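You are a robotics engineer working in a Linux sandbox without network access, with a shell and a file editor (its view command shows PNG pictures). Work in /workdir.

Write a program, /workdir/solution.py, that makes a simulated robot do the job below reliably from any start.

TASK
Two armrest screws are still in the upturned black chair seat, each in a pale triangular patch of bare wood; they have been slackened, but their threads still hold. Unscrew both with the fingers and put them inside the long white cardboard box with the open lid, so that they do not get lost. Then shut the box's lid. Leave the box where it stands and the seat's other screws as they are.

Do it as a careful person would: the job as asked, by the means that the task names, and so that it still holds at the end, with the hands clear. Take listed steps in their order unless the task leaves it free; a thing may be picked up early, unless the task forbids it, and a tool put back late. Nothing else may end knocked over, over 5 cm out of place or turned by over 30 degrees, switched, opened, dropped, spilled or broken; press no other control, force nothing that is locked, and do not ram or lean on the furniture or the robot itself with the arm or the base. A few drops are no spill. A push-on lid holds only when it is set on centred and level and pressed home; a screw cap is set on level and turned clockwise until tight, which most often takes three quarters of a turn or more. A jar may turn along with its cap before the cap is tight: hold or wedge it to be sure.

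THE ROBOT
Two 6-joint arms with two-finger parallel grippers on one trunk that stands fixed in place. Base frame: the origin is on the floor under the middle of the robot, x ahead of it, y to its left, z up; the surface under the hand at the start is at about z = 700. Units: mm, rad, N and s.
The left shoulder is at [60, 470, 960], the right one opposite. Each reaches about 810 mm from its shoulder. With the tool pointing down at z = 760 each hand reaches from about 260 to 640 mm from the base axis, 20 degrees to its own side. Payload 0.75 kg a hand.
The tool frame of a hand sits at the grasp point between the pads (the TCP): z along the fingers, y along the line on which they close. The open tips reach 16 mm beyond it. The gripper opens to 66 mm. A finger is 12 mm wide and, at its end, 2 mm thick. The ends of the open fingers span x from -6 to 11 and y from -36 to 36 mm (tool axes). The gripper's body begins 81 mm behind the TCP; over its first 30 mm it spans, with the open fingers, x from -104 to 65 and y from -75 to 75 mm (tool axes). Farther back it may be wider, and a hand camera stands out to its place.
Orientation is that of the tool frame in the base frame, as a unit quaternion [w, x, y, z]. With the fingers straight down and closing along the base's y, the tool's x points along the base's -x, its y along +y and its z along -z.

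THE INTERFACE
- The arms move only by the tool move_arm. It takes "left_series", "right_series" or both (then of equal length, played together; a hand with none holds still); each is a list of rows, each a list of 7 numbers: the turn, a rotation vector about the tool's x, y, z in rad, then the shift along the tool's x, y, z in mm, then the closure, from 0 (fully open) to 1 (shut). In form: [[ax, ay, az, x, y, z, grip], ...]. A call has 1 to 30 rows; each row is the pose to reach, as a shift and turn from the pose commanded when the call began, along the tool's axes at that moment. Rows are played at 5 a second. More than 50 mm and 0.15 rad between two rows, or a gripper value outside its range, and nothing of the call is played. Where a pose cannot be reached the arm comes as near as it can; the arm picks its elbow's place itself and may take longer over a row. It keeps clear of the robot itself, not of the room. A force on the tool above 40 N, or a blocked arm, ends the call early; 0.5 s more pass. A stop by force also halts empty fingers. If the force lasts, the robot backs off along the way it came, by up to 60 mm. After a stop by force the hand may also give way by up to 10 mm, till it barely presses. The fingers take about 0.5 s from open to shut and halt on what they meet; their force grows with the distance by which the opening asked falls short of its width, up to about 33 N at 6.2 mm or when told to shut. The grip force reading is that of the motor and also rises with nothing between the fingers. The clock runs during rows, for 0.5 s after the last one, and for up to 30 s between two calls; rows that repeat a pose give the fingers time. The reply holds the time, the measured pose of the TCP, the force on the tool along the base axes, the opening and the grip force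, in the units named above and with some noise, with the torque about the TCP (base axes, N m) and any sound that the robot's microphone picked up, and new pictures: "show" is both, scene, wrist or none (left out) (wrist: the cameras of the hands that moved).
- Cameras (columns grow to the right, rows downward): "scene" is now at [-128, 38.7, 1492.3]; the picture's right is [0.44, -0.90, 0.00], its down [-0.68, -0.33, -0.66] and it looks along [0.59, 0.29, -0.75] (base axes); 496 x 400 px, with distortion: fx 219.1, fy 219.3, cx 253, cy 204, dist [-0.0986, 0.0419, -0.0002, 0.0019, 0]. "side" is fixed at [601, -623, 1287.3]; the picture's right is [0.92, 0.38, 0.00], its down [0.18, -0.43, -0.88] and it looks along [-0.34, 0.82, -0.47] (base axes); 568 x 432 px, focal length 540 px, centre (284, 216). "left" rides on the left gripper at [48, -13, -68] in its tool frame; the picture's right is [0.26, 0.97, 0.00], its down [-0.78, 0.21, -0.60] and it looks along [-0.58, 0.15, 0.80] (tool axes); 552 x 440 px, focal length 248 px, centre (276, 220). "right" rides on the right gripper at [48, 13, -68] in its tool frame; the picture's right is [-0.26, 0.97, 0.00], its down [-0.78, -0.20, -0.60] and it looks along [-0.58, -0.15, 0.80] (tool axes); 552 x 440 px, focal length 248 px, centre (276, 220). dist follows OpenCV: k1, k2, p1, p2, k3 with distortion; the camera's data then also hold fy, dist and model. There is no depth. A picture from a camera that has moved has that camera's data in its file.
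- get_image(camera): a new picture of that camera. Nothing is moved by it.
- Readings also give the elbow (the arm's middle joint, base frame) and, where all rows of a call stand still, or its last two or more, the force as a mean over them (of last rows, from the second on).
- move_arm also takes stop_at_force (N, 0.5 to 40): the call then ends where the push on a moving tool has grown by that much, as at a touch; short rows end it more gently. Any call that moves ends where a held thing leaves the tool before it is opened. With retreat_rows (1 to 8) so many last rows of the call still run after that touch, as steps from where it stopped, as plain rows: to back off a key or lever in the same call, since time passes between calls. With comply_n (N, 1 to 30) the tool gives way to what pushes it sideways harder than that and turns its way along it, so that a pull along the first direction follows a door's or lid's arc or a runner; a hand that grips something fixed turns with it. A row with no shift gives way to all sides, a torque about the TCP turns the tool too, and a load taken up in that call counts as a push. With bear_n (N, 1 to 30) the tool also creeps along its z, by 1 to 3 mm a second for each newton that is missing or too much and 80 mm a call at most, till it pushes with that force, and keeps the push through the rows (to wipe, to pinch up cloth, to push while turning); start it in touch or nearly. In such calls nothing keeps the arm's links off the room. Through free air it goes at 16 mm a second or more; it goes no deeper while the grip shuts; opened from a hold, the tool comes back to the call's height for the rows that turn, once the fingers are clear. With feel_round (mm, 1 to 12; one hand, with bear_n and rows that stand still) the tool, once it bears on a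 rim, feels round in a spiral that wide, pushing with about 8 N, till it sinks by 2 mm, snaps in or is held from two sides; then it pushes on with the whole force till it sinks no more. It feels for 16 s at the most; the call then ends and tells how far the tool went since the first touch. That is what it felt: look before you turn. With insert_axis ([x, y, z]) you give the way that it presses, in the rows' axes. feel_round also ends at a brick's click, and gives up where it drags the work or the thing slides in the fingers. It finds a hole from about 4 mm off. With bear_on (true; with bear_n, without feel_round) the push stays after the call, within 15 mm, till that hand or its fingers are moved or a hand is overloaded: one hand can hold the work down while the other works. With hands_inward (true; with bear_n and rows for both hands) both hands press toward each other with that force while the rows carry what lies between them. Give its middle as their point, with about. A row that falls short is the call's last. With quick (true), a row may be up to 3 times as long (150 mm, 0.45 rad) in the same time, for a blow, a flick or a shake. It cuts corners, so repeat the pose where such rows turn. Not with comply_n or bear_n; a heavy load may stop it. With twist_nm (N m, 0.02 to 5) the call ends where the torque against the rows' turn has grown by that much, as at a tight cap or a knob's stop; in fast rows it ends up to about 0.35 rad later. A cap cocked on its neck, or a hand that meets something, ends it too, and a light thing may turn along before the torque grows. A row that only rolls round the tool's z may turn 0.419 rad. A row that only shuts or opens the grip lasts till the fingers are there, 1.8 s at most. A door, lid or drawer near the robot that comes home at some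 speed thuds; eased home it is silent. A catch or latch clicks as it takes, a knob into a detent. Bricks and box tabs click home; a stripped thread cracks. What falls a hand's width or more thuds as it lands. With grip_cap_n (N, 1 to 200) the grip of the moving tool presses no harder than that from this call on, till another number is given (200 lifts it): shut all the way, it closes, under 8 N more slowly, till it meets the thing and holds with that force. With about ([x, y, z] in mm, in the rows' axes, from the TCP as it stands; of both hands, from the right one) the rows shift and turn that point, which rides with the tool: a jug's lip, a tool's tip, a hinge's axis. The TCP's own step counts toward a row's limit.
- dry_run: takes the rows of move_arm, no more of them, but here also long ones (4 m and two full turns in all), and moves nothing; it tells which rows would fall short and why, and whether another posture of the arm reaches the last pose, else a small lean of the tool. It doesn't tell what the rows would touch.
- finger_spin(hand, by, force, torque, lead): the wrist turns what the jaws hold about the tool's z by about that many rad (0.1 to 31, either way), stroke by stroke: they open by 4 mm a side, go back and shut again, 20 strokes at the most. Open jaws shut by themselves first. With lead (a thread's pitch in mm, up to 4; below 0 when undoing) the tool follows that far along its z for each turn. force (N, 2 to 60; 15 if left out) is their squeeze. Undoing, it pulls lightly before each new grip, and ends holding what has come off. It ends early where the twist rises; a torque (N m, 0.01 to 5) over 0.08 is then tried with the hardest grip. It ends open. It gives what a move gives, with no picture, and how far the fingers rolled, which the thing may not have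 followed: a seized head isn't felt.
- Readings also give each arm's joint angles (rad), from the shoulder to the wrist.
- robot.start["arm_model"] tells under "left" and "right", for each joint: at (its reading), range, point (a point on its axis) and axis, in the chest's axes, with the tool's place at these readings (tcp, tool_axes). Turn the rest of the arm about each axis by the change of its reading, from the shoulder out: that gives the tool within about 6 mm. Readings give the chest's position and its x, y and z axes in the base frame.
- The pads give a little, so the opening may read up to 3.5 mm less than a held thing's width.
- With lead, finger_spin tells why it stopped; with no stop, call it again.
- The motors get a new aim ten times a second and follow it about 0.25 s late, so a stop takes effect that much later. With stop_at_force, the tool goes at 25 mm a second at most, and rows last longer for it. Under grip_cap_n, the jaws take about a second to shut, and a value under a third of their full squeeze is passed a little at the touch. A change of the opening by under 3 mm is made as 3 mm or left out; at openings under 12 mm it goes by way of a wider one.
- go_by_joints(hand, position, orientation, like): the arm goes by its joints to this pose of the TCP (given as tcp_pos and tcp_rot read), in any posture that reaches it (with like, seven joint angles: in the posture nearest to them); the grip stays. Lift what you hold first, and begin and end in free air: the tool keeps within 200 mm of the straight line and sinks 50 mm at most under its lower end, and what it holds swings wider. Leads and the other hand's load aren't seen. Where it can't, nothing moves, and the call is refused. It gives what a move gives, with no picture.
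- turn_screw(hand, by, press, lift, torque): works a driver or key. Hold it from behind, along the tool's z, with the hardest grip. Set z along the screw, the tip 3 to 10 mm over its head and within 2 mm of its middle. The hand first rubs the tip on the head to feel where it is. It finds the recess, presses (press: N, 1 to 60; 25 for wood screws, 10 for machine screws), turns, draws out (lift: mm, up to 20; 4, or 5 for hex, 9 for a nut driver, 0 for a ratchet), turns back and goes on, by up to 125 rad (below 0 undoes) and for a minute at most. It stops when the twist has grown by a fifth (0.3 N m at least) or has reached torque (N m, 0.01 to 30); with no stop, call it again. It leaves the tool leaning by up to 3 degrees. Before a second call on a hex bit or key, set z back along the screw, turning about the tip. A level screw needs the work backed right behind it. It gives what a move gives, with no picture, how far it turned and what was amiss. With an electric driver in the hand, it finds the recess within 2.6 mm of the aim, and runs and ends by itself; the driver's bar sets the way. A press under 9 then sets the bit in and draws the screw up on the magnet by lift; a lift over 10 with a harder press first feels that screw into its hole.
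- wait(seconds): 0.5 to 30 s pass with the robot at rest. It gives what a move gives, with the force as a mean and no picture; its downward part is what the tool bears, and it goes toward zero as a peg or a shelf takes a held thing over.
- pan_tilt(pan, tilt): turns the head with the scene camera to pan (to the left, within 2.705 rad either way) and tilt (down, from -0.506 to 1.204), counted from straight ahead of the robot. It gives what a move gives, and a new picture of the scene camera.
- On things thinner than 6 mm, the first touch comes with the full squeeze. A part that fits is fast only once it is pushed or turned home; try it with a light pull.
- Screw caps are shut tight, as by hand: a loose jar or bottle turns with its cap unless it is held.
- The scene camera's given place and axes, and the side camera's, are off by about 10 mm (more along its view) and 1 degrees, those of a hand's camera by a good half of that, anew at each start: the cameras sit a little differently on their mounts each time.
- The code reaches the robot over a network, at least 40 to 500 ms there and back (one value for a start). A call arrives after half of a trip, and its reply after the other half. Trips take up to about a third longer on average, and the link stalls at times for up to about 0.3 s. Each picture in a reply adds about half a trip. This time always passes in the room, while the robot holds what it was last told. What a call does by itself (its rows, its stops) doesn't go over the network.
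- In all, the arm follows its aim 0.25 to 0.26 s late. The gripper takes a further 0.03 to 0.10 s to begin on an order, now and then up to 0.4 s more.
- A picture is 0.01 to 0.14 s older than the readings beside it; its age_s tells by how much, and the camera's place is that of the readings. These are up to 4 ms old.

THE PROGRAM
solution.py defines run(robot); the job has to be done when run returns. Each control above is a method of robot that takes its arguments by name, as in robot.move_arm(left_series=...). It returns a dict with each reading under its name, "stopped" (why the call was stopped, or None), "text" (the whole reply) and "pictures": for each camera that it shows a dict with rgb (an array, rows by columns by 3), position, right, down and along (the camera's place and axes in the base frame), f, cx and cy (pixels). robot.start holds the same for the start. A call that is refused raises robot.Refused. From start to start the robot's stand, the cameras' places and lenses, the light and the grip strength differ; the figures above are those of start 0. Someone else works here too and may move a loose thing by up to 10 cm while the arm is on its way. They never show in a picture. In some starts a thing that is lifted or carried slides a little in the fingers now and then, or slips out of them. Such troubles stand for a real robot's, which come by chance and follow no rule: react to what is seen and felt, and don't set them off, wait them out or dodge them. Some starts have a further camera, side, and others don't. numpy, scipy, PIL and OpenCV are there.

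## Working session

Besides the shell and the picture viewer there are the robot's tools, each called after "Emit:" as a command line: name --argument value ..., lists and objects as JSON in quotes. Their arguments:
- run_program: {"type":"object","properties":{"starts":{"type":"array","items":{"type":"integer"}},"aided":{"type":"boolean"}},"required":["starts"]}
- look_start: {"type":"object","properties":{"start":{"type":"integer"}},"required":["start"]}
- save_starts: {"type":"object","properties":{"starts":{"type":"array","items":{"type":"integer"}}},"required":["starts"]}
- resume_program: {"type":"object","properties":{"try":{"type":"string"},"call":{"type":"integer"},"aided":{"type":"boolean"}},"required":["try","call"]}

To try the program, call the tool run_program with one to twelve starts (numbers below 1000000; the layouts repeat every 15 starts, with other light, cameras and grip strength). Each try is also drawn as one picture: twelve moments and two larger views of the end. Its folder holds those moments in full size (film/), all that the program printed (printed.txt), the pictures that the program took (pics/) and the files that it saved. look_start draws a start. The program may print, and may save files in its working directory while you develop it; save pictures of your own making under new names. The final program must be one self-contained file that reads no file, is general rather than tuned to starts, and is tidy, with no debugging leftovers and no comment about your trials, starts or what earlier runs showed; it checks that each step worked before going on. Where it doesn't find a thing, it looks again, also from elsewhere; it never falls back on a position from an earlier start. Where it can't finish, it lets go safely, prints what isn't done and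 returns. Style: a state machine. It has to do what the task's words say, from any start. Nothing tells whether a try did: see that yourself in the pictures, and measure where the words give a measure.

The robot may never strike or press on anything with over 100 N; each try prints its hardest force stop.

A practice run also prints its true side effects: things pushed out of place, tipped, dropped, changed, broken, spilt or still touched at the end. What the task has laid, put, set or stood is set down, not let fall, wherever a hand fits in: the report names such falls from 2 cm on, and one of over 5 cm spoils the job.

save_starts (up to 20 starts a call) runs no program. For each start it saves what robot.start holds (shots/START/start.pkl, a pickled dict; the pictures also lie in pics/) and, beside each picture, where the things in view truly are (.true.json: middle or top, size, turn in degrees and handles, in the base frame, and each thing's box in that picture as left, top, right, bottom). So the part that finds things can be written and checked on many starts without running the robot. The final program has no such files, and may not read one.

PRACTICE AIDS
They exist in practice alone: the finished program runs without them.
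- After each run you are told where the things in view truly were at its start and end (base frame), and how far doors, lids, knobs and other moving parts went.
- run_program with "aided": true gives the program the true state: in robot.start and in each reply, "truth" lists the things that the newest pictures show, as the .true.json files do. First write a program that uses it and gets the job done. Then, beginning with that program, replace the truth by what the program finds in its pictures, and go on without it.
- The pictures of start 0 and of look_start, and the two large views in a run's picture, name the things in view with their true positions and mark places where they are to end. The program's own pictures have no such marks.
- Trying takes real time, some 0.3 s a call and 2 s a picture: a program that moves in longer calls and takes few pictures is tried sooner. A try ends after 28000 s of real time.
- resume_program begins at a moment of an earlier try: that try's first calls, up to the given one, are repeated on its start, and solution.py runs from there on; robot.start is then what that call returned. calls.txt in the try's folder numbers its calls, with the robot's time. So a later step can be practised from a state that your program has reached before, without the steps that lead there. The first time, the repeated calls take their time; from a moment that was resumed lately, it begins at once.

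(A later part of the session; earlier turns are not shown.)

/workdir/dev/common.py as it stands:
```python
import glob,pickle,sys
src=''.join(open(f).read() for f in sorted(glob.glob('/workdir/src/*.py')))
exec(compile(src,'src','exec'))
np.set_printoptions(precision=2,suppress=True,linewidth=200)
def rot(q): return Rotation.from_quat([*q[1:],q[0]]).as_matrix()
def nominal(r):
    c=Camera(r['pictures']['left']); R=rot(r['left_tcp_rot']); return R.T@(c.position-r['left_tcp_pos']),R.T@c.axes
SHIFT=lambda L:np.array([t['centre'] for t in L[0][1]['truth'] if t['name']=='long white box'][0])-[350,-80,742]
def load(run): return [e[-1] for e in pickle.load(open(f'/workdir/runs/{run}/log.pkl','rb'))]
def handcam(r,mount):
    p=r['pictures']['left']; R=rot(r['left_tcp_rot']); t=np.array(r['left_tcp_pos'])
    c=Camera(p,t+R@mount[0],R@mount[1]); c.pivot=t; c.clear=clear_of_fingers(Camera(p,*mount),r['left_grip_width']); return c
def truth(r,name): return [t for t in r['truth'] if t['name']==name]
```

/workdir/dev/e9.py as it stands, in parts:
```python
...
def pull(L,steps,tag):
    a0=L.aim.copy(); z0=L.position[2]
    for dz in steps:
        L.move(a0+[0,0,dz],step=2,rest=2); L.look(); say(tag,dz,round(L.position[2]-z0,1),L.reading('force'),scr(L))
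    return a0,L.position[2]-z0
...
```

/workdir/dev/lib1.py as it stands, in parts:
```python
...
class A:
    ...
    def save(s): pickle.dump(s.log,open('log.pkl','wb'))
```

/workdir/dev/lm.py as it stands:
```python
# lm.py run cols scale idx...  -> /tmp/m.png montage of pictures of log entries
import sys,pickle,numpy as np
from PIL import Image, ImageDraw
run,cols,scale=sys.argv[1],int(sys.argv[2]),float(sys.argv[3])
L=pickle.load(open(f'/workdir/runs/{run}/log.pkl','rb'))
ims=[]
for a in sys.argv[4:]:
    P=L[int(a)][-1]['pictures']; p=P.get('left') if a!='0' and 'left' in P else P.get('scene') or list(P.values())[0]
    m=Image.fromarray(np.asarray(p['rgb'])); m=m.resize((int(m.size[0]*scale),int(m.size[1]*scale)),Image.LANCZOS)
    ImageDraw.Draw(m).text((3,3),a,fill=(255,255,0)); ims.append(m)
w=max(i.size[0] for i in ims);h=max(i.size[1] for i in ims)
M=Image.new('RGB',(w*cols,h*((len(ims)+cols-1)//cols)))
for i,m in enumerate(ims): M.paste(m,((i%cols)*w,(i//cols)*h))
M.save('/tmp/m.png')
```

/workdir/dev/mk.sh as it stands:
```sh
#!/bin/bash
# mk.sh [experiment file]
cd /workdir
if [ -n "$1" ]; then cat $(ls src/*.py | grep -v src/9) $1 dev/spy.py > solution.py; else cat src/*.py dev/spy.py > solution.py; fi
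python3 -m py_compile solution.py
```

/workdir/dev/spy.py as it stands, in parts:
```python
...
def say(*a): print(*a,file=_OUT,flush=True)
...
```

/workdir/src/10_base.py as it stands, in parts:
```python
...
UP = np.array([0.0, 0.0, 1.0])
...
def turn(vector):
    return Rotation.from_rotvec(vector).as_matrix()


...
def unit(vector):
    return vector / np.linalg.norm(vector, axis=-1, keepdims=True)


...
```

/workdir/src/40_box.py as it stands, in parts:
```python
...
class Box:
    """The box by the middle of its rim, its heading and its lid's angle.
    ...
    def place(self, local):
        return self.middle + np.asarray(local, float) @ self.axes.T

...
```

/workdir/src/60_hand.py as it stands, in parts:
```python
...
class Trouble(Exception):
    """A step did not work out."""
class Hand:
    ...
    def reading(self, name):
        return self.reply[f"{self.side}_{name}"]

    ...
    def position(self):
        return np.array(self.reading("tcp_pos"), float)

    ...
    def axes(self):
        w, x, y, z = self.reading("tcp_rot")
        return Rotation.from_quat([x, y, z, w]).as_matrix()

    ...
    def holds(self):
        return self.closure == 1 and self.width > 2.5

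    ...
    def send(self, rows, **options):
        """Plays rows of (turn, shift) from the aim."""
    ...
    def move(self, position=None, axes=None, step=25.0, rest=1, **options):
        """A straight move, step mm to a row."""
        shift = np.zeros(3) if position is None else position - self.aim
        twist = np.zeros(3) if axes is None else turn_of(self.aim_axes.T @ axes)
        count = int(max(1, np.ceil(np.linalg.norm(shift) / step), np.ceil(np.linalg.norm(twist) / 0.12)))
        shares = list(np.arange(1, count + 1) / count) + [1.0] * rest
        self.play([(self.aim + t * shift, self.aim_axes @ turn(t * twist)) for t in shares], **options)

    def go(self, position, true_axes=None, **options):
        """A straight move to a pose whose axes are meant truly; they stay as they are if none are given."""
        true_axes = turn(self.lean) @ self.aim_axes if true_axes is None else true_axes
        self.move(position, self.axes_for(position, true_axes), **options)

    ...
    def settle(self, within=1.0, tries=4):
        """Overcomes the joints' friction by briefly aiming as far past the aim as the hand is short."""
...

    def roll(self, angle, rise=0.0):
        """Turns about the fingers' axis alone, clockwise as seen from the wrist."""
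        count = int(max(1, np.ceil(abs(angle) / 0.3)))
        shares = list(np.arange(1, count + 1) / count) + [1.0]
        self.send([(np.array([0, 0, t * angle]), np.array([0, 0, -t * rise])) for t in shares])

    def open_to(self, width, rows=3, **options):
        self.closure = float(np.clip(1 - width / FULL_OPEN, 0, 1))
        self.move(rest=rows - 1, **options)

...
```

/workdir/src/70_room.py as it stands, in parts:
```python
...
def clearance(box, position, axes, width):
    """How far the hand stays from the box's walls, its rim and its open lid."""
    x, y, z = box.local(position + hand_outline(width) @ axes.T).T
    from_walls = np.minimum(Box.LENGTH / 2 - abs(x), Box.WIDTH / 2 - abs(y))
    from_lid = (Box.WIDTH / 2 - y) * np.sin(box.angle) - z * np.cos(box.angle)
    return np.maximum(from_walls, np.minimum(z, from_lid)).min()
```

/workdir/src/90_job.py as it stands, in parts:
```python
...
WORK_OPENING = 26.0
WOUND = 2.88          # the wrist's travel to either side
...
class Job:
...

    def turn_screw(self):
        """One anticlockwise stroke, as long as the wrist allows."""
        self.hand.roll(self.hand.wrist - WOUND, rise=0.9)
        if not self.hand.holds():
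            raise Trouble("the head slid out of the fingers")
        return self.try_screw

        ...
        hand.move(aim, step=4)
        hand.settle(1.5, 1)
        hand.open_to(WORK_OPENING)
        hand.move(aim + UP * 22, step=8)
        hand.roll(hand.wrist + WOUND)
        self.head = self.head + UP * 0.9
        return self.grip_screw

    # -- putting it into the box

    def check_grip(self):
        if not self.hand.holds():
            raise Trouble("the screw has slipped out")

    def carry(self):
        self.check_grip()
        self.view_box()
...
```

```bash
cd /workdir
python3 - <<'E'
s=open('src/90_job.py').read()
a=s.index("    def turn_screw(self):"); b=s.index("    # -- putting it into the box")
s=s[:a]+'''    def pull(self, rise):
        """Pulls lightly on the head. True once the hand has risen that much, False if the thread holds."""
        hand = self.hand
        start, first = hand.position[2], hand.aim[2]
        while hand.aim[2] - first < 22:
            hand.move(hand.aim + UP * (2 if hand.aim[2] - hand.position[2] > 4 else 4), step=2, rest=3)
            say('pull', hand.aim[2] - first, hand.position[2] - start, hand.reading('force'))
            if hand.position[2] - start > rise:
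                return True
            if -hand.reading("force")[2] > self.free_pull + 6:
                break
        return False

    def turn_screw(self):
        """One anticlockwise stroke, as long as the wrist allows, with a light pull that eases the last thread out."""
        hand = self.hand
        hand.roll(-0.12, rate=0.04)
        self.pull(1.0)
        hand.roll(-0.4, rate=0.1)
        hand.roll(hand.wrist - WOUND)
        if not hand.holds():
            raise Trouble("the head slid out of the fingers")
        return self.try_screw

    def try_screw(self):
        """Lifts the screw out if the thread has let go. If not, the fingers take a new grip."""
        hand = self.hand
        if self.pull(5.0):
            self.carrying = True
            hand.move(hand.aim + UP * 28, step=6)
            return self.carry
        hand.move(hand.position, step=4)
        hand.settle(1.5, 1)
        hand.open_to(WORK_OPENING)
        hand.move(hand.aim + UP * 22, step=8)
        hand.roll(hand.wrist + WOUND)
        self.head = self.head + UP
        return self.grip_screw

'''+s[b:]
open('src/90_job.py','w').write(s)
s=open('src/60_hand.py').read()
a=s.index("    def roll(self"); b=s.index("    def open_to")
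s=s[:a]+'''    def roll(self, angle, rate=0.3):
        """Turns about the fingers' axis alone, clockwise as seen from the wrist, rate rad to a row."""
        count = int(max(1, np.ceil(abs(angle) / rate)))
        shares = list(np.arange(1, count + 1) / count) + [1.0]
        self.send([(np.array([0, 0, t * angle]), np.zeros(3)) for t in shares])

'''+s[b:]
open('src/60_hand.py','w').write(s)
E
dev/mk.sh
```

```text
(no output)
```

Emit:
run_program --starts '[0,1,2]' --aided true

```text
start 0: the program ran to its end; ended at 218 s after 126 calls; force stops 0; side effects: none; picture: runs/019_start0/film.png
truly, at the start (base frame, mm): chair seat middle [463.0, 246.0, 728.0], turned -90.0 degrees; long white box lid middle [350.0, 29.0, 814.0], turned to 150.0 degrees (shut 0.0, open 150.0); armrest screw middle [287.0, 195.0, 762.0], turned -90.0 degrees; armrest screw middle [287.0, 310.0, 762.0], turned -90.0 degrees; plate screw middle [393.0, 160.0, 750.0], turned -90.0 degrees; plate screw middle [393.0, 365.0, 750.0], turned -90.0 degrees; long white box middle [350.0, -80.0, 742.0], turned 0.0 degrees; plate screw middle [535.0, 160.0, 750.0], turned -90.0 degrees; plate screw middle [535.0, 365.0, 750.0], turned -90.0 degrees
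truly, at the end (base frame, mm): chair seat middle [462.0, 246.0, 728.0], turned -90.0 degrees; long white box lid middle [350.0, 29.0, 814.0], turned to 150.0 degrees (shut 0.0, open 150.0); plate screw middle [534.0, 160.0, 750.0], turned -90.0 degrees; armrest screw middle [272.0, -113.0, 714.0], turned -147.0 degrees
truly, parts that move: long white box lid turns from 0 (shut) to 150 (open) degrees: 150 at the start, 150 to 150 on the way, 150 at the end; tilt lock lever slides from 0 (shut) to 20 (open) mm: 0 at the start, 0 to 0 on the way, 0 at the end
set_down: stopped in row 5 (left hand): the held thing left the tool; the commanded pose is now the measured one
Not done: 1 of the 2 armrest screws still to go into the box.
Not done: the lid is not shut.

start 1: the program ran to its end; ended at 242 s after 139 calls; force stops 0; side effects: none; picture: runs/019_start1/film.png
truly, at the start (base frame, mm): chair seat middle [513.0, 346.0, 728.0], turned -90.0 degrees; long white box lid middle [400.0, 129.0, 814.0], turned to 150.0 degrees (shut 0.0, open 150.0); long white box middle [400.0, 20.0, 742.0], turned 0.0 degrees; armrest screw middle [337.0, 295.0, 762.0], turned -90.0 degrees; plate screw middle [443.0, 260.0, 750.0], turned -90.0 degrees; armrest screw middle [337.0, 410.0, 762.0], turned -90.0 degrees
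truly, at the end (base frame, mm): chair seat middle [513.0, 346.0, 728.0], turned -90.0 degrees; long white box lid middle [400.0, 18.0, 785.0], turned to -0.0 degrees (shut 0.0, open 150.0); corner screw middle [350.0, 176.0, 750.0], turned -90.0 degrees; long white box middle [400.0, 20.0, 742.0], turned 0.0 degrees
truly, parts that move: long white box lid turns from 0 (shut) to 150 (open) degrees: 150 at the start, -0 to 150 on the way, -0 at the end; tilt lock lever slides from 0 (shut) to 20 (open) mm: 0 at the start, 0 to 0 on the way, 0 at the end

start 2: the program ran to its end; ended at 228 s after 130 calls; force stops 0; side effects: none; picture: runs/019_start2/film.png
truly, at the start (base frame, mm): chair seat middle [513.0, 296.0, 728.0], turned -90.0 degrees; long white box lid middle [400.0, 79.0, 814.0], turned to 150.0 degrees (shut 0.0, open 150.0); long white box middle [400.0, -30.0, 742.0], turned 0.0 degrees; corner screw middle [350.0, 126.0, 750.0], turned -90.0 degrees; armrest screw middle [337.0, 245.0, 762.0], turned -90.0 degrees; armrest screw middle [337.0, 360.0, 762.0], turned -90.0 degrees; plate screw middle [443.0, 210.0, 750.0], turned -90.0 degrees; plate screw middle [443.0, 415.0, 750.0], turned -90.0 degrees; plate screw middle [585.0, 210.0, 750.0], turned -90.0 degrees; plate screw middle [585.0, 415.0, 750.0], turned -90.0 degrees
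truly, at the end (base frame, mm): chair seat middle [513.0, 296.0, 728.0], turned -90.0 degrees; long white box lid middle [400.0, -32.0, 785.0], turned to -0.0 degrees (shut 0.0, open 150.0); plate screw middle [443.0, 415.0, 750.0], turned -90.0 degrees; corner screw middle [349.0, 126.0, 750.0], turned -90.0 degrees; plate screw middle [585.0, 210.0, 750.0], turned -90.0 degrees; plate screw middle [585.0, 415.0, 750.0], turned -90.0 degrees
truly, parts that move: long white box lid turns from 0 (shut) to 150 (open) degrees: 150 at the start, -0 to 150 on the way, -0 at the end; tilt lock lever slides from 0 (shut) to 20 (open) mm: 0 at the start, 0 to 0 on the way, 0 at the end
```

```bash
cd /workdir && cat > dev/o.sh <<'E'
#!/bin/bash
# o.sh run from-pattern to-pattern : part of out.txt
awk -v a="$2" -v b="$3" '$0~a{p=1} p{print} p&&$0~b{p=0}' /workdir/runs/$1/out.txt | cut -c1-${4:-190}
E
chmod +x dev/o.sh; dev/o.sh 019_start0 'STATE turn_screw' 'STATE (find_patch|withdraw)'
```

```text
STATE turn_screw
  #36 60s roll<turn_screw l [287.3, 312.7, 777.7] F[ 7 -6  0] w11.1 f20 q-2.77  
  #37 62s move<pull<turn_screw l [286.7, 312.9, 778.8] F[ 7 -6 -8] w11.1 f20 q-2.77  screw[(286, 310, 763, 0)] seat[(462, 246, 728, 0)]
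pull 4.0 1.099999999999909 [7.1, -6.0, -7.5]
  #38 64s roll<turn_screw l [286.8, 313.0, 779.1] F[ 5 -6 -3] w11.1 f20 q-2.38  screw[(286, 310, 764, 0)]
  #39 68s roll<turn_screw l [286.8, 312.9, 779.5] F[ 2 -3 -2] w11.1 f20 q2.89  
STATE try_screw
  #40 70s move<pull<try_screw l [285.7, 314.3, 781.3] F[  6  -4 -12] w11.1 f20 q2.89  screw[(285, 311, 765, 2)]
pull 4.0 1.7999999999999545 [6.2, -4.5, -12.1]
  #41 71s move<pull<try_screw l [285.0, 314.7, 782.2] F[  6  -4 -11] w11.1 f20 q2.89  screw[(284, 312, 766, 2)]
pull 6.0 2.7000000000000455 [5.7, -4.1, -11.2]
  #42 73s move<pull<try_screw l [284.5, 315.2, 784.4] F[  3  -3 -13] w11.1 f20 q2.89  screw[(284, 312, 769, 2)]
pull 8.0 4.899999999999977 [2.6, -2.7, -12.6]
  #43 74s move<pull<try_screw l [284.5, 315.3, 786.9] F[  4  -3 -13] w11.1 f20 q2.89  screw[(284, 312, 771, 2)]
pull 10.0 7.399999999999977 [3.6, -2.8, -12.6]
  #44 76s move<try_screw l [282.7, 316.4, 812.9] F[ -2   1 -12] w11.1 f20 q2.88  screw[(281, 313, 797, 2)]
STATE carry
  #45 78s move<go<travel l [284.0, 317.1, 899.1] F[  0  -1 -11] w11.1 f20 q2.85  screw[(282, 313, 884, 2)]
  #46 81s roll<travel<travel l [284.0, 315.9, 902.4] F[ 2 -2 -5] w11.1 f20 q0.00  screw[(280, 313, 886, 12)]
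  #47 84s move<go<travel l [278.5, -31.2, 908.4] F[-11  29  -4] w11.1 f20 q1.17  screw[(273, -34, 894, 12)]
  #48 86s move<go<travel l [278.5, -31.5, 908.5] F[-11  24  -3] w11.1 f20 q1.17  screw[(273, -34, 895, 12)]
  #49 87s move<look<view_box l [278.5, -31.6, 908.6] F[-10  24  -3] w11.1 f20 q1.17  screw[(273, -34, 895, 12), (287, 195, 762, 0)]
box (array([354.3, -79. , 782.1]), array([ -0. , 150.8]), array([-3.,  2.,  0.]))
STATE set_down
spot [(np.float64(-33.14815456332321), array([-94.,  12., -48.]), np.float64(7.82815456332321))]
  #50 89s move<set_down l [260.2, -61.7, 858.6] F[-9 29  0] w11.1 f20 q1.23  screw[(255, -64, 845, 10), (287, 195, 762, 0)]
  #51 90s move<set_down l [261.1, -65.0, 832.8] F[ 1 -3  5] w11.1 f20 q1.24  screw[(256, -68, 819, 10), (287, 195, 762, 0)]
  #52 92s settle<set_down l [259.7, -61.5, 817.5] F[  9 -22   0] w11.1 f20 q1.24  screw[(255, -64, 804, 11), (287, 195, 762, 0)]
  #53 93s settle<set_down l [260.7, -66.0, 827.1] F[-5 17 -1] w11.1 f20 q1.24  screw[(256, -69, 813, 10), (287, 195, 762, 0)]
  #54 96s move<set_down l [261.2, -67.3, 756.7] F[-2  5  5] w11.1 f20 q1.25  screw[(256, -71, 743, 10), (287, 195, 762, 0)]
  #55 98s settle<set_down l [259.7, -65.8, 749.6] F[-10  25   2] w11.1 f20 q1.25  screw[(254, -70, 736, 10), (287, 195, 762, 0)]
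  #56 99s move<set_down l [260.1, -66.4, 739.8] F[-10  25   6] w11.1 f20 q1.25  screw[(255, -70, 726, 10), (287, 195, 762, 0)]
  #57 101s settle<set_down l [262.7, -68.6, 737.6] F[-1  3  2] w11.1 f20 q1.25  screw[(258, -72, 723, 10), (287, 195, 762, 0)]
  #58 102s settle<set_down l [260.7, -65.9, 734.9] F[  5 -13   2] w11.1 f20 q1.25  screw[(255, -70, 721, 10), (287, 195, 762, 0)]
  #59 104s move<open_to<set_down l [260.4, -65.1, 733.0] F[ 1 -1  1] w20.2 f0 q1.25  screw[(254, -70, 714, 0), (287, 195, 762, 0)]
  #60 106s move<set_down l [258.0, -58.9, 802.0] F[-1  2 -9] w20.2 f0 q1.25  screw[(253, -69, 714, 0), (287, 195, 762, 0)]
  #61 108s move<open_to<set_down l [258.1, -59.5, 803.3] F[-1  2 -9] w40.1 f0 q1.24  
  #62 109s move<go<travel l [257.7, -64.0, 884.6] F[-1  1 -9] w40.1 f0 q1.24  
  #63 111s move<go<travel l [273.9, -34.6, 891.8] F[ 12 -30  -1] w40.1 f0 q1.19  
  #64 112s move<go<travel l [273.9, -34.4, 892.1] F[  8 -23  -2] w40.1 f0 q1.19  
  #65 113s move<look<view_box l [273.9, -34.3, 892.3] F[  9 -24  -3] w40.1 f0 q1.19  
box (array([354.5, -79.4, 782.3]), array([  0.1, 150.9]), array([-3.4,  2. ,  0. ]))
spots [(array([258.5, -71.4, 710.3]), np.float32(0.2561444)), (array([471.3, -29. , 710.3]), np.float32(0.08861045)), (array([449.7, -28.2, 710.3]), np.float32(0.036033254)), (array([236.1, 
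STATE find_patch
STATE turn_screw
  #96 162s roll<turn_screw l [289.7, 198.0, 777.9] F[2 0 3] w11.5 f21 q-2.77  
  #97 163s move<pull<turn_screw l [289.3, 198.4, 777.9] F[ 3 -2 -6] w11.1 f20 q-2.77  
pull 4.0 0.0 [3.0, -1.7, -6.1]
  #98 165s move<pull<turn_screw l [289.1, 198.6, 778.2] F[  5  -6 -11] w10.9 f19 q-2.77  screw[(286, 195, 763, 0), (253, -69, 714, 0)]
pull 8.0 0.3000000000000682 [5.3, -5.9, -11.1]
  #99 167s move<pull<turn_screw l [288.9, 198.6, 779.6] F[  1   0 -10] w10.9 f20 q-2.77  screw[(286, 196, 764, 1), (253, -69, 714, 0)]
pull 10.0 1.7000000000000455 [0.6, -0.1, -10.0]
  #100 168s roll<turn_screw l [287.3, 200.2, 779.6] F[ 6 -6 -9] w10.9 f20 q-2.37  screw[(285, 196, 764, 2), (253, -69, 714, 0)]
  #101 173s roll<turn_screw l [285.6, 199.6, 780.4] F[  7 -12  -6] w10.7 f19 q2.87  screw[(285, 196, 764, 13), (253, -69, 714, 0)]
STATE try_screw
  #102 174s move<pull<try_screw l [285.2, 200.1, 780.5] F[  7 -11  -8] w10.7 f19 q2.87  screw[(285, 197, 764, 15), (253, -69, 714, 0)]
pull 2.0 0.10000000000002274 [7.2, -11.4, -7.8]
  #103 176s move<pull<try_screw l [285.2, 200.1, 781.6] F[  6  -9 -10] w10.7 f19 q2.87  screw[(285, 197, 766, 15), (253, -69, 714, 0)]
pull 4.0 1.2000000000000455 [6.4, -9.0, -9.8]
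  #104 177s move<pull<try_screw l [284.6, 201.0, 782.4] F[  5  -5 -11] w10.7 f19 q2.87  screw[(284, 198, 767, 15), (253, -69, 714, 0)]
pull 6.0 2.0 [4.8, -4.8, -10.6]
  #105 179s move<pull<try_screw l [284.5, 201.2, 784.7] F[  4  -6 -10] w10.7 f20 q2.87  screw[(284, 198, 769, 15), (253, -69, 714, 0)]
pull 8.0 4.300000000000068 [3.7, -5.5, -9.9]
  #106 180s move<pull<try_screw l [284.7, 202.1, 786.6] F[  2  -2 -11] w10.7 f19 q2.87  screw[(284, 198, 771, 15), (253, -69, 714, 0)]
pull 10.0 6.2000000000000455 [2.0, -2.2, -10.6]
  #107 182s move<try_screw l [283.3, 205.4, 812.9] F[  0   0 -11] w10.7 f18 q2.87  screw[(282, 202, 797, 15), (253, -69, 714, 0)]
STATE carry
  #108 184s move<go<travel l [284.0, 203.9, 894.7] F[  1   1 -10] w10.7 f19 q2.85  screw[(282, 200, 879, 14), (253, -69, 714, 0)]
  #109 187s roll<travel<travel l [284.4, 201.6, 898.2] F[ 4 -6 -6] w10.7 f19 q0.00  screw[(280, 198, 883, 15), (253, -69, 714, 0)]
  #110 190s move<go<travel l [275.3, -32.9, 906.0] F[-11  27  -4] w10.7 f19 q1.19  screw[(271, -37, 892, 15), (253, -69, 714, 0)]
  #111 191s move<go<travel l [275.4, -33.2, 906.2] F[-10  25  -4] w10.7 f19 q1.19  screw[(271, -37, 893, 15), (253, -69, 714, 0)]
  #112 192s move<look<view_box l [275.3, -33.3, 906.2] F[-9 24 -3] w10.7 f19 q1.19  
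box (array([355.3, -81.5, 782.1]), array([  0.1, 151.1]), array([-4. ,  1.5,  0. ]))
STATE set_down
spot [(np.float64(-29.399521151226455), array([-86., -12., -48.]), np.float64(5.746129928801565))]
  #113 194s move<set_down l [270.3, -87.7, 857.9] F[-9 29  0] w10.7 f19 q1.24  screw[(267, -94, 845, 20), (253, -69, 714, 0)]
  #114 196s move<set_down l [270.4, -92.2, 832.4] F[ 1 -5  6] w10.7 f18 q1.25  screw[(268, -99, 820, 21), (253, -69, 714, 0)]
  #115 197s settle<set_down l [268.5, -92.1, 823.9] F[  6 -13   2] w10.7 f18 q1.26  screw[(266, -99, 811, 21), (253, -69, 714, 0)]
  #116 199s settle<set_down l [268.5, -93.1, 826.5] F[  5 -12   3] w10.7 f19 q1.25  screw[(266, -100, 814, 21), (253, -69, 714, 0)]
  #117 201s move<set_down l [269.5, -93.8, 753.1] F[-2  6  5] w10.7 f19 q1.26  screw[(267, -101, 740, 21), (253, -69, 714, 0)]
  #118 203s settle<set_down l [269.5, -93.5, 747.5] F[ 2 -4  2] w10.7 f19 q1.26  screw[(267, -101, 735, 21), (253, -69, 714, 0)]
  #119 205s move<set_down l [270.1, -93.9, 739.0] F[-5 16  2] w0.0 f12 q1.26 ['stopped in row 5 (left hand): the held thing left the tool; the commanded pose is now the measured one'] screw[
TROUBLE stopped in row 5 (left hand): the held thing left the tool; the commanded pose is now the measured one
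STATE recover
  #120 206s move<recover l [270.2, -94.1, 739.2] F[-5 15  0] w0.0 f13 q1.26  
  #121 207s move<look<recover l [270.2, -94.2, 739.4] F[-4 13  0] w0.0 f12 q1.26  
STATE give_up
  #122 208s move<open_to<give_up l [269.2, -94.0, 737.4] F[  6 -18  -2] w26.0 f0 q1.26  
  #123 210s move<go<back_off l [264.7, -85.0, 771.4] F[ 12 -28  -9] w26.0 f0 q1.26  screw[(253, -69, 714, 0), (272, -113, 714, 133)]
STATE withdraw
```

```bash
cd /workdir && cat > dev/crop.py <<'E'
# crop.py run cols scale x0 y0 x1 y1 idx... -> /tmp/m.png
import sys,pickle,numpy as np
from PIL import Image, ImageDraw
run,cols,scale=sys.argv[1],int(sys.argv[2]),float(sys.argv[3]); box=tuple(map(int,sys.argv[4:8]))
L=pickle.load(open(f'/workdir/runs/{run}/log.pkl','rb'))
ims=[]
for a in sys.argv[8:]:
    p=L[int(a)][-1]['pictures']['left']
    m=Image.fromarray(np.asarray(p['rgb'])).crop(box); m=m.resize((int(m.size[0]*scale),int(m.size[1]*scale)),Image.LANCZOS)
    ImageDraw.Draw(m).text((3,3),a,fill=(255,255,0)); ims.append(m)
w=max(i.size[0] for i in ims);h=max(i.size[1] for i in ims)
M=Image.new('RGB',(w*cols,h*((len(ims)+cols-1)//cols)))
for i,m in enumerate(ims): M.paste(m,((i%cols)*w,(i//cols)*h))
M.save('/tmp/m.png')
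E
python3 dev/lm.py 019_start0 2 1 49 65 112 121; for s in 1 2; do grep -A14 'STATE turn_screw' runs/019_start$s/out.txt | grep -v '^pull' | cut -c1-170; done
```

```text
STATE turn_screw
  #43 68s roll<turn_screw l [333.8, 412.6, 777.9] F[-3 -1  0] w12.5 f23 q-2.88  screw[(336, 410, 762, 1), (337, 295, 762, 0)]
  #44 70s move<pull<turn_screw l [333.9, 412.7, 778.3] F[ 0 -2 -7] w12.5 f23 q-2.87  screw[(336, 410, 763, 1), (337, 295, 762, 0)]
  #45 72s move<pull<turn_screw l [332.3, 413.0, 781.7] F[  1   0 -11] w12.5 f24 q-2.87  screw[(335, 411, 766, 0), (337, 295, 762, 0)]
  #46 74s roll<turn_screw l [332.7, 413.3, 782.0] F[ 5 -1 -8] w12.5 f24 q-2.47  screw[(335, 412, 767, 1), (337, 295, 762, 0)]
  #47 78s roll<turn_screw l [333.0, 413.7, 782.6] F[ 5  0 -9] w12.5 f23 q2.88  screw[(336, 411, 767, 1), (337, 295, 762, 0)]
STATE try_screw
  #48 80s move<pull<try_screw l [332.7, 413.8, 785.3] F[  3   0 -10] w12.5 f23 q2.89  screw[(336, 411, 770, 1), (337, 295, 762, 0)]
  #49 81s move<pull<try_screw l [332.8, 413.7, 787.9] F[  3   1 -12] w12.5 f23 q2.89  screw[(335, 411, 773, 1), (337, 295, 762, 0)]
  #50 83s move<try_screw l [331.0, 414.1, 815.6] F[  2   0 -13] w12.5 f24 q2.91  screw[(334, 412, 801, 1), (337, 295, 762, 0)]
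STATE carry
--
STATE turn_screw
  #96 158s roll<turn_screw l [336.5, 301.8, 778.0] F[ 6 -2  0] w10.9 f33 q-2.85  screw[(337, 295, 763, 1)]
  #97 160s move<pull<turn_screw l [335.7, 301.9, 779.0] F[ 3 -3 -8] w10.9 f33 q-2.85  screw[(336, 295, 763, 1)]
  #98 161s move<pull<turn_screw l [333.8, 303.1, 781.6] F[  3  -1 -11] w10.9 f33 q-2.84  screw[(334, 297, 766, 0)]
  #99 163s roll<turn_screw l [333.8, 303.2, 782.0] F[ 5 -4 -7] w10.9 f33 q-2.45  screw[(334, 297, 767, 1)]
  #100 168s roll<turn_screw l [335.0, 303.0, 783.1] F[-2  1 -4] w10.9 f33 q2.88  screw[(335, 296, 768, 1)]
STATE try_screw
  #101 169s move<pull<try_screw l [334.1, 303.5, 784.6] F[  3  -1 -11] w10.9 f33 q2.89  screw[(335, 297, 769, 1)]
  #102 171s move<pull<try_screw l [334.0, 303.6, 786.8] F[  2  -1 -11] w10.9 f33 q2.89  screw[(335, 297, 771, 1)]
  #103 172s move<pull<try_screw l [334.2, 303.5, 788.9] F[  2  -2 -11] w10.9 f33 q2.89  screw[(335, 297, 774, 1)]
STATE turn_screw
  #35 57s roll<turn_screw l [336.7, 359.0, 778.3] F[-2  2  1] w12.2 f24 q-2.80  
  #36 58s move<pull<turn_screw l [335.7, 359.1, 778.7] F[ 1 -2 -3] w11.0 f21 q-2.79  screw[(336, 360, 763, 0), (337, 245, 762, 0)]
  #37 60s move<pull<turn_screw l [334.9, 359.4, 781.6] F[  2  -1 -10] w11.0 f21 q-2.79  screw[(335, 360, 766, 0), (337, 245, 762, 0)]
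  #38 62s roll<turn_screw l [334.5, 359.8, 782.0] F[ 4 -3 -7] w11.0 f21 q-2.39  screw[(335, 361, 766, 1), (337, 245, 762, 0)]
  #39 66s roll<turn_screw l [334.8, 359.6, 782.4] F[ 8 -3 -7] w11.0 f21 q2.89  screw[(335, 360, 767, 1), (337, 245, 762, 0)]
STATE try_screw
  #40 68s move<pull<try_screw l [335.1, 359.7, 785.4] F[  5  -3 -10] w11.0 f21 q2.89  screw[(335, 360, 770, 1), (337, 245, 762, 0)]
  #41 69s move<pull<try_screw l [334.5, 359.7, 787.7] F[  4  -2 -11] w11.0 f21 q2.89  screw[(335, 361, 772, 1), (337, 245, 762, 0)]
  #42 71s move<try_screw l [332.1, 360.6, 813.8] F[ -1   2 -11] w11.0 f21 q2.89  screw[(333, 362, 798, 1), (337, 245, 762, 0)]
STATE carry
--
STATE turn_screw
  #89 147s roll<turn_screw l [336.0, 242.7, 779.9] F[ 2 -1  0] w11.0 f25 q-2.69  
  #90 148s move<pull<turn_screw l [335.8, 243.0, 780.0] F[ 4 -3 -5] w11.0 f25 q-2.69  
  #91 150s move<pull<turn_screw l [334.8, 244.4, 782.0] F[  3  -2 -11] w11.0 f25 q-2.68  screw[(335, 246, 764, 1), (343, -31, 714, 0)]
  #92 152s roll<turn_screw l [334.6, 244.2, 782.5] F[ 4 -3 -8] w11.0 f25 q-2.27  screw[(335, 246, 765, 2), (343, -31, 714, 0)]
  #93 156s roll<turn_screw l [335.3, 244.3, 783.6] F[ 4 -3 -6] w11.0 f25 q2.86  screw[(336, 246, 766, 3), (343, -31, 714, 0)]
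STATE try_screw
  #94 158s move<pull<try_screw l [335.1, 244.4, 785.4] F[  6  -4 -10] w11.0 f25 q2.87  screw[(336, 246, 768, 3), (343, -31, 714, 0)]
  #95 159s move<pull<try_screw l [334.6, 244.7, 786.2] F[ 4 -2 -9] w11.0 f24 q2.87  screw[(335, 247, 768, 3), (343, -31, 714, 0)]
  #96 161s move<pull<try_screw l [334.2, 244.8, 788.8] F[  4  -2 -10] w11.0 f25 q2.87  screw[(335, 247, 771, 3), (343, -31, 714, 0)]
```

View /tmp/m.png

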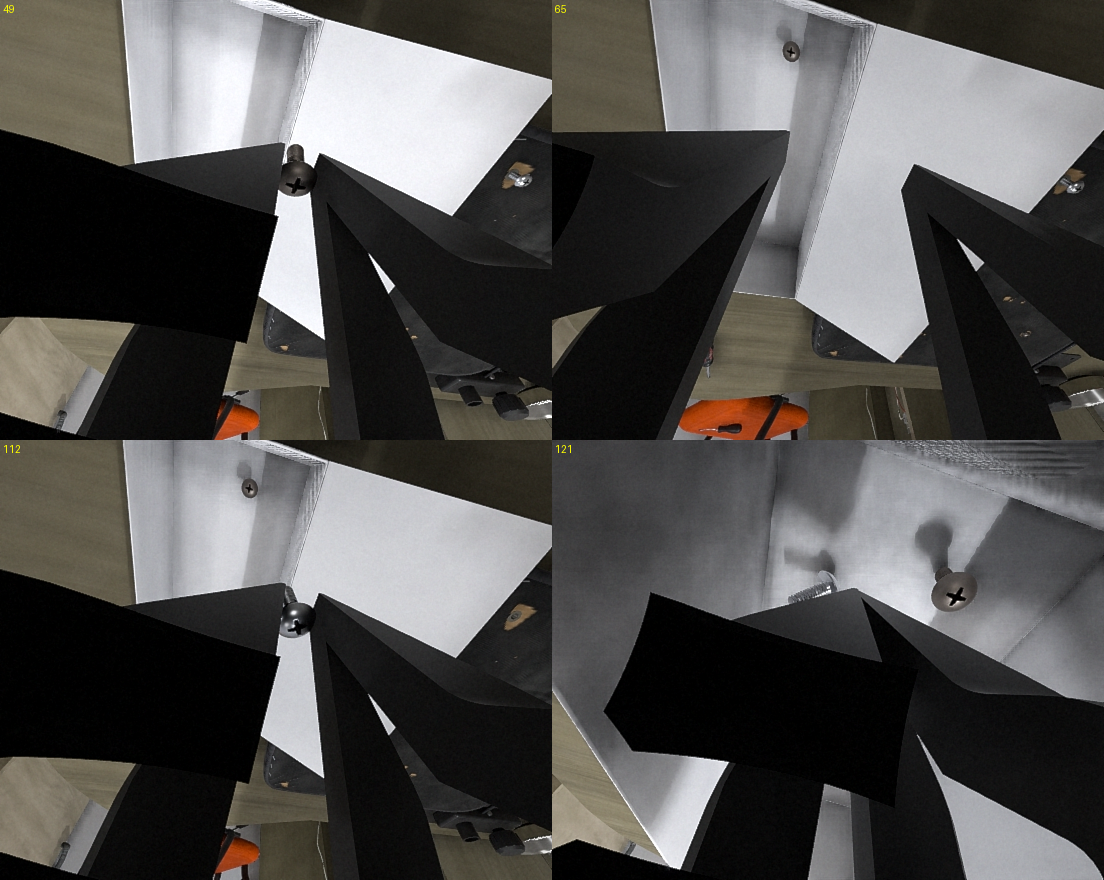

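```bash
cd /workdir && cat > /tmp/t.py <<'E'
exec(open('/workdir/dev/common.py').read())
sh=np.array([60,470,960.])
for shift in ([0,0],[50,50]):
  box=Box([350+shift[0],-80+shift[1],784,0,np.radians(150)])
  for camside in (-1,1):
    T=np.stack([camside*box.axes[:,0],np.cross(-UP,camside*box.axes[:,0]),-UP],-1)
    for foot in (4,10):
      res=[]
      for al,ac,lean in itertools.product(range(-100,40,10),range(-28,20,4),range(0,16,2)):
        p=box.place([al,ac,5+20+foot+4-84]); out=np.cross(unit((p-sh)*[1,1,0]),UP); A=turn(np.radians(lean)*out)@T
        st=np.linalg.norm(p-200*A[:,2]-sh); res.append((clearance(box,p,A,20),st,al,ac,lean))
      for mx in (590,578,565,555):
        r=sorted([x for x in res if x[1]<mx],reverse=True)[:1]
        print(shift,camside,foot,mx,np.array(r).round(0))
E
python3 /tmp/t.py
```

```text
[0, 0] -1 4 590 [[ 10. 588. -50. -16.   8.]]
[0, 0] -1 4 578 [[  5. 575. -60.   8.   4.]]
[0, 0] -1 4 565 [[  4. 564. -90.   8.   4.]]
[0, 0] -1 4 555 [[   1.  554. -100.   16.    4.]]
[0, 0] -1 10 590 [[ 16. 590. -50.   4.   2.]]
[0, 0] -1 10 578 [[ 11. 575. -90.   4.   2.]]
[0, 0] -1 10 565 [[ 10. 564. -90.   8.   4.]]
[0, 0] -1 10 555 [[   6.  553. -100.   16.    4.]]
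[0, 0] 1 4 590 [[ 17. 589. -80.   0.   0.]]
[0, 0] 1 4 578 [[ 11. 576. -90.  -4.   4.]]
[0, 0] 1 4 565 [[  5. 564. -90.   8.   4.]]
[0, 0] 1 4 555 [[   1.  554. -100.   16.    4.]]
[0, 0] 1 10 590 [[ 22. 589. -80.   0.   0.]]
[0, 0] 1 10 578 [[ 15. 576. -80.  -8.   6.]]
[0, 0] 1 10 565 [[ 11. 565. -90.   0.   6.]]
[0, 0] 1 10 555 [[   6.  553. -100.   16.    4.]]
[50, 50] -1 4 590 [[ 18. 587. -40.  -4.   0.]]
[50, 50] -1 4 578 [[ 15. 575. -50.  -4.   2.]]
[50, 50] -1 4 565 [[ 10. 565. -50. -16.   8.]]
[50, 50] -1 4 555 [[  5. 553. -60.   8.   4.]]
[50, 50] -1 10 590 [[ 22. 589. -30.   0.   0.]]
[50, 50] -1 10 578 [[ 19. 577. -40.   0.   2.]]
[50, 50] -1 10 565 [[ 15. 564. -50.   0.   4.]]
[50, 50] -1 10 555 [[ 11. 552. -90.   8.   0.]]
[50, 50] 1 4 590 [[ 18. 587. -40.  -4.   0.]]
[50, 50] 1 4 578 [[ 18. 577. -60.  -4.   0.]]
[50, 50] 1 4 565 [[ 17. 564. -80.   0.   0.]]
[50, 50] 1 4 555 [[ 13. 553. -90.   8.   0.]]
[50, 50] 1 10 590 [[ 22. 589. -30.   0.   0.]]
[50, 50] 1 10 578 [[ 22. 573. -60.   0.   0.]]
[50, 50] 1 10 565 [[ 22. 564. -80.   0.   0.]]
[50, 50] 1 10 555 [[ 17. 554. -80.  -4.   4.]]
```

```bash
cd /workdir && dev/o.sh 011_start0 'STATE set_down' 'STATE find_patch' 230 | head -24; ls runs/019_start0/film runs/019_start0/pics | head -40
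```

```text
STATE set_down
spot [(np.float64(-32.538242446048635), array([-94.,   8., -48.]), np.float64(7.2182424460486345))]
  #73 126s move<set_down l [259.5, -70.3, 857.7] F[-6 21  3] w10.9 f19 q1.24  screw[(256, -74, 846, 4), (286, 192, 762, 0)]
  #74 128s move<set_down l [260.7, -74.1, 830.9] F[ 2 -6  6] w10.9 f19 q1.24  screw[(257, -78, 819, 5), (286, 192, 762, 0)]
  #75 130s settle<set_down l [260.0, -72.8, 824.0] F[-3  8  0] w10.9 f19 q1.25  screw[(257, -76, 812, 4), (286, 192, 762, 0)]
  #76 131s settle<set_down l [259.7, -71.2, 820.7] F[-3  9 -1] w10.9 f19 q1.25  screw[(256, -75, 809, 4), (286, 192, 762, 0)]
  #77 134s move<set_down l [261.1, -73.9, 755.3] F[ 3 -5  5] w10.9 f20 q1.25  screw[(258, -78, 743, 4), (286, 192, 762, 0)]
  #78 135s settle<set_down l [260.1, -71.3, 744.5] F[-8 21  2] w10.9 f19 q1.25  screw[(257, -75, 732, 4), (286, 192, 762, 0)]
  #79 137s move<set_down l [260.3, -71.4, 735.9] F[-9 28  6] w10.9 f19 q1.25  screw[(257, -76, 724, 4), (286, 192, 762, 0)]
  #80 138s settle<set_down l [260.6, -74.1, 734.8] F[ 1 -1  3] w10.9 f19 q1.25  screw[(257, -79, 722, 4), (286, 192, 762, 0)]
  #81 140s move<open_to<set_down l [260.5, -73.8, 734.5] F[ 2 -7  3] w19.9 f0 q1.25  screw[(257, -79, 714, 0), (286, 192, 762, 0)]
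  #82 142s move<set_down l [257.6, -66.6, 801.1] F[-1  4 -9] w19.9 f0 q1.25  screw[(254, -76, 714, 0), (286, 192, 762, 0)] box[(348, -79, 742, 0)] lid[(349, 30, 814, 150.0)]
  #83 144s move<open_to<set_down l [257.5, -66.8, 801.9] F[ 1  0 -8] w39.9 f0 q1.24  
  #84 145s move<go<travel l [257.7, -72.8, 884.1] F[  8 -24  -3] w39.9 f0 q1.24  
  #85 147s move<go<travel l [274.7, -34.0, 888.1] F[  5 -13  -5] w39.9 f0 q1.19  
  #86 148s move<go<travel l [274.8, -33.9, 888.6] F[  4 -13  -5] w39.9 f0 q1.19  
  #87 149s move<look<view_box l [274.7, -33.8, 888.7] F[  5 -12  -6] w39.9 f0 q1.19  
box (array([353.2, -79.7, 782.2]), array([ -0.2, 151.4]), array([-3.7,  1.8,  0. ]))
spots [(array([258.8, -78.9, 710.2]), np.float32(0.32178918)), (array([231.6, -48.5, 710.2]), np.float32(0.015101679)), (array([468.4, -30.1, 710.2]), np.float32(0.08789109)), (array([234.8, -27.7, 710.2]), np.float32(0.02923866))
STATE find_patch
runs/019_start0/film:
00_0s.png
01_15s.png
02_32s.png
03_51s.png
04_68s.png
05_87s.png
06_98s.png
07_117s.png
08_139s.png
09_165s.png
10_194s.png
11_218s.png

runs/019_start0/pics:
000_left.json
000_left.png
000_right.json
000_right.png
000_scene.json
000_scene.png
000_side.json
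000_side.png
002_scene.json
002_scene.png
007_left.json
007_left.png
009_left.json
009_left.png
015_left.json
015_left.png
020_left.json
020_left.png
022_left.json
022_left.png
025_left.json
025_left.png
030_left.json
030_left.png
035_left.json
```

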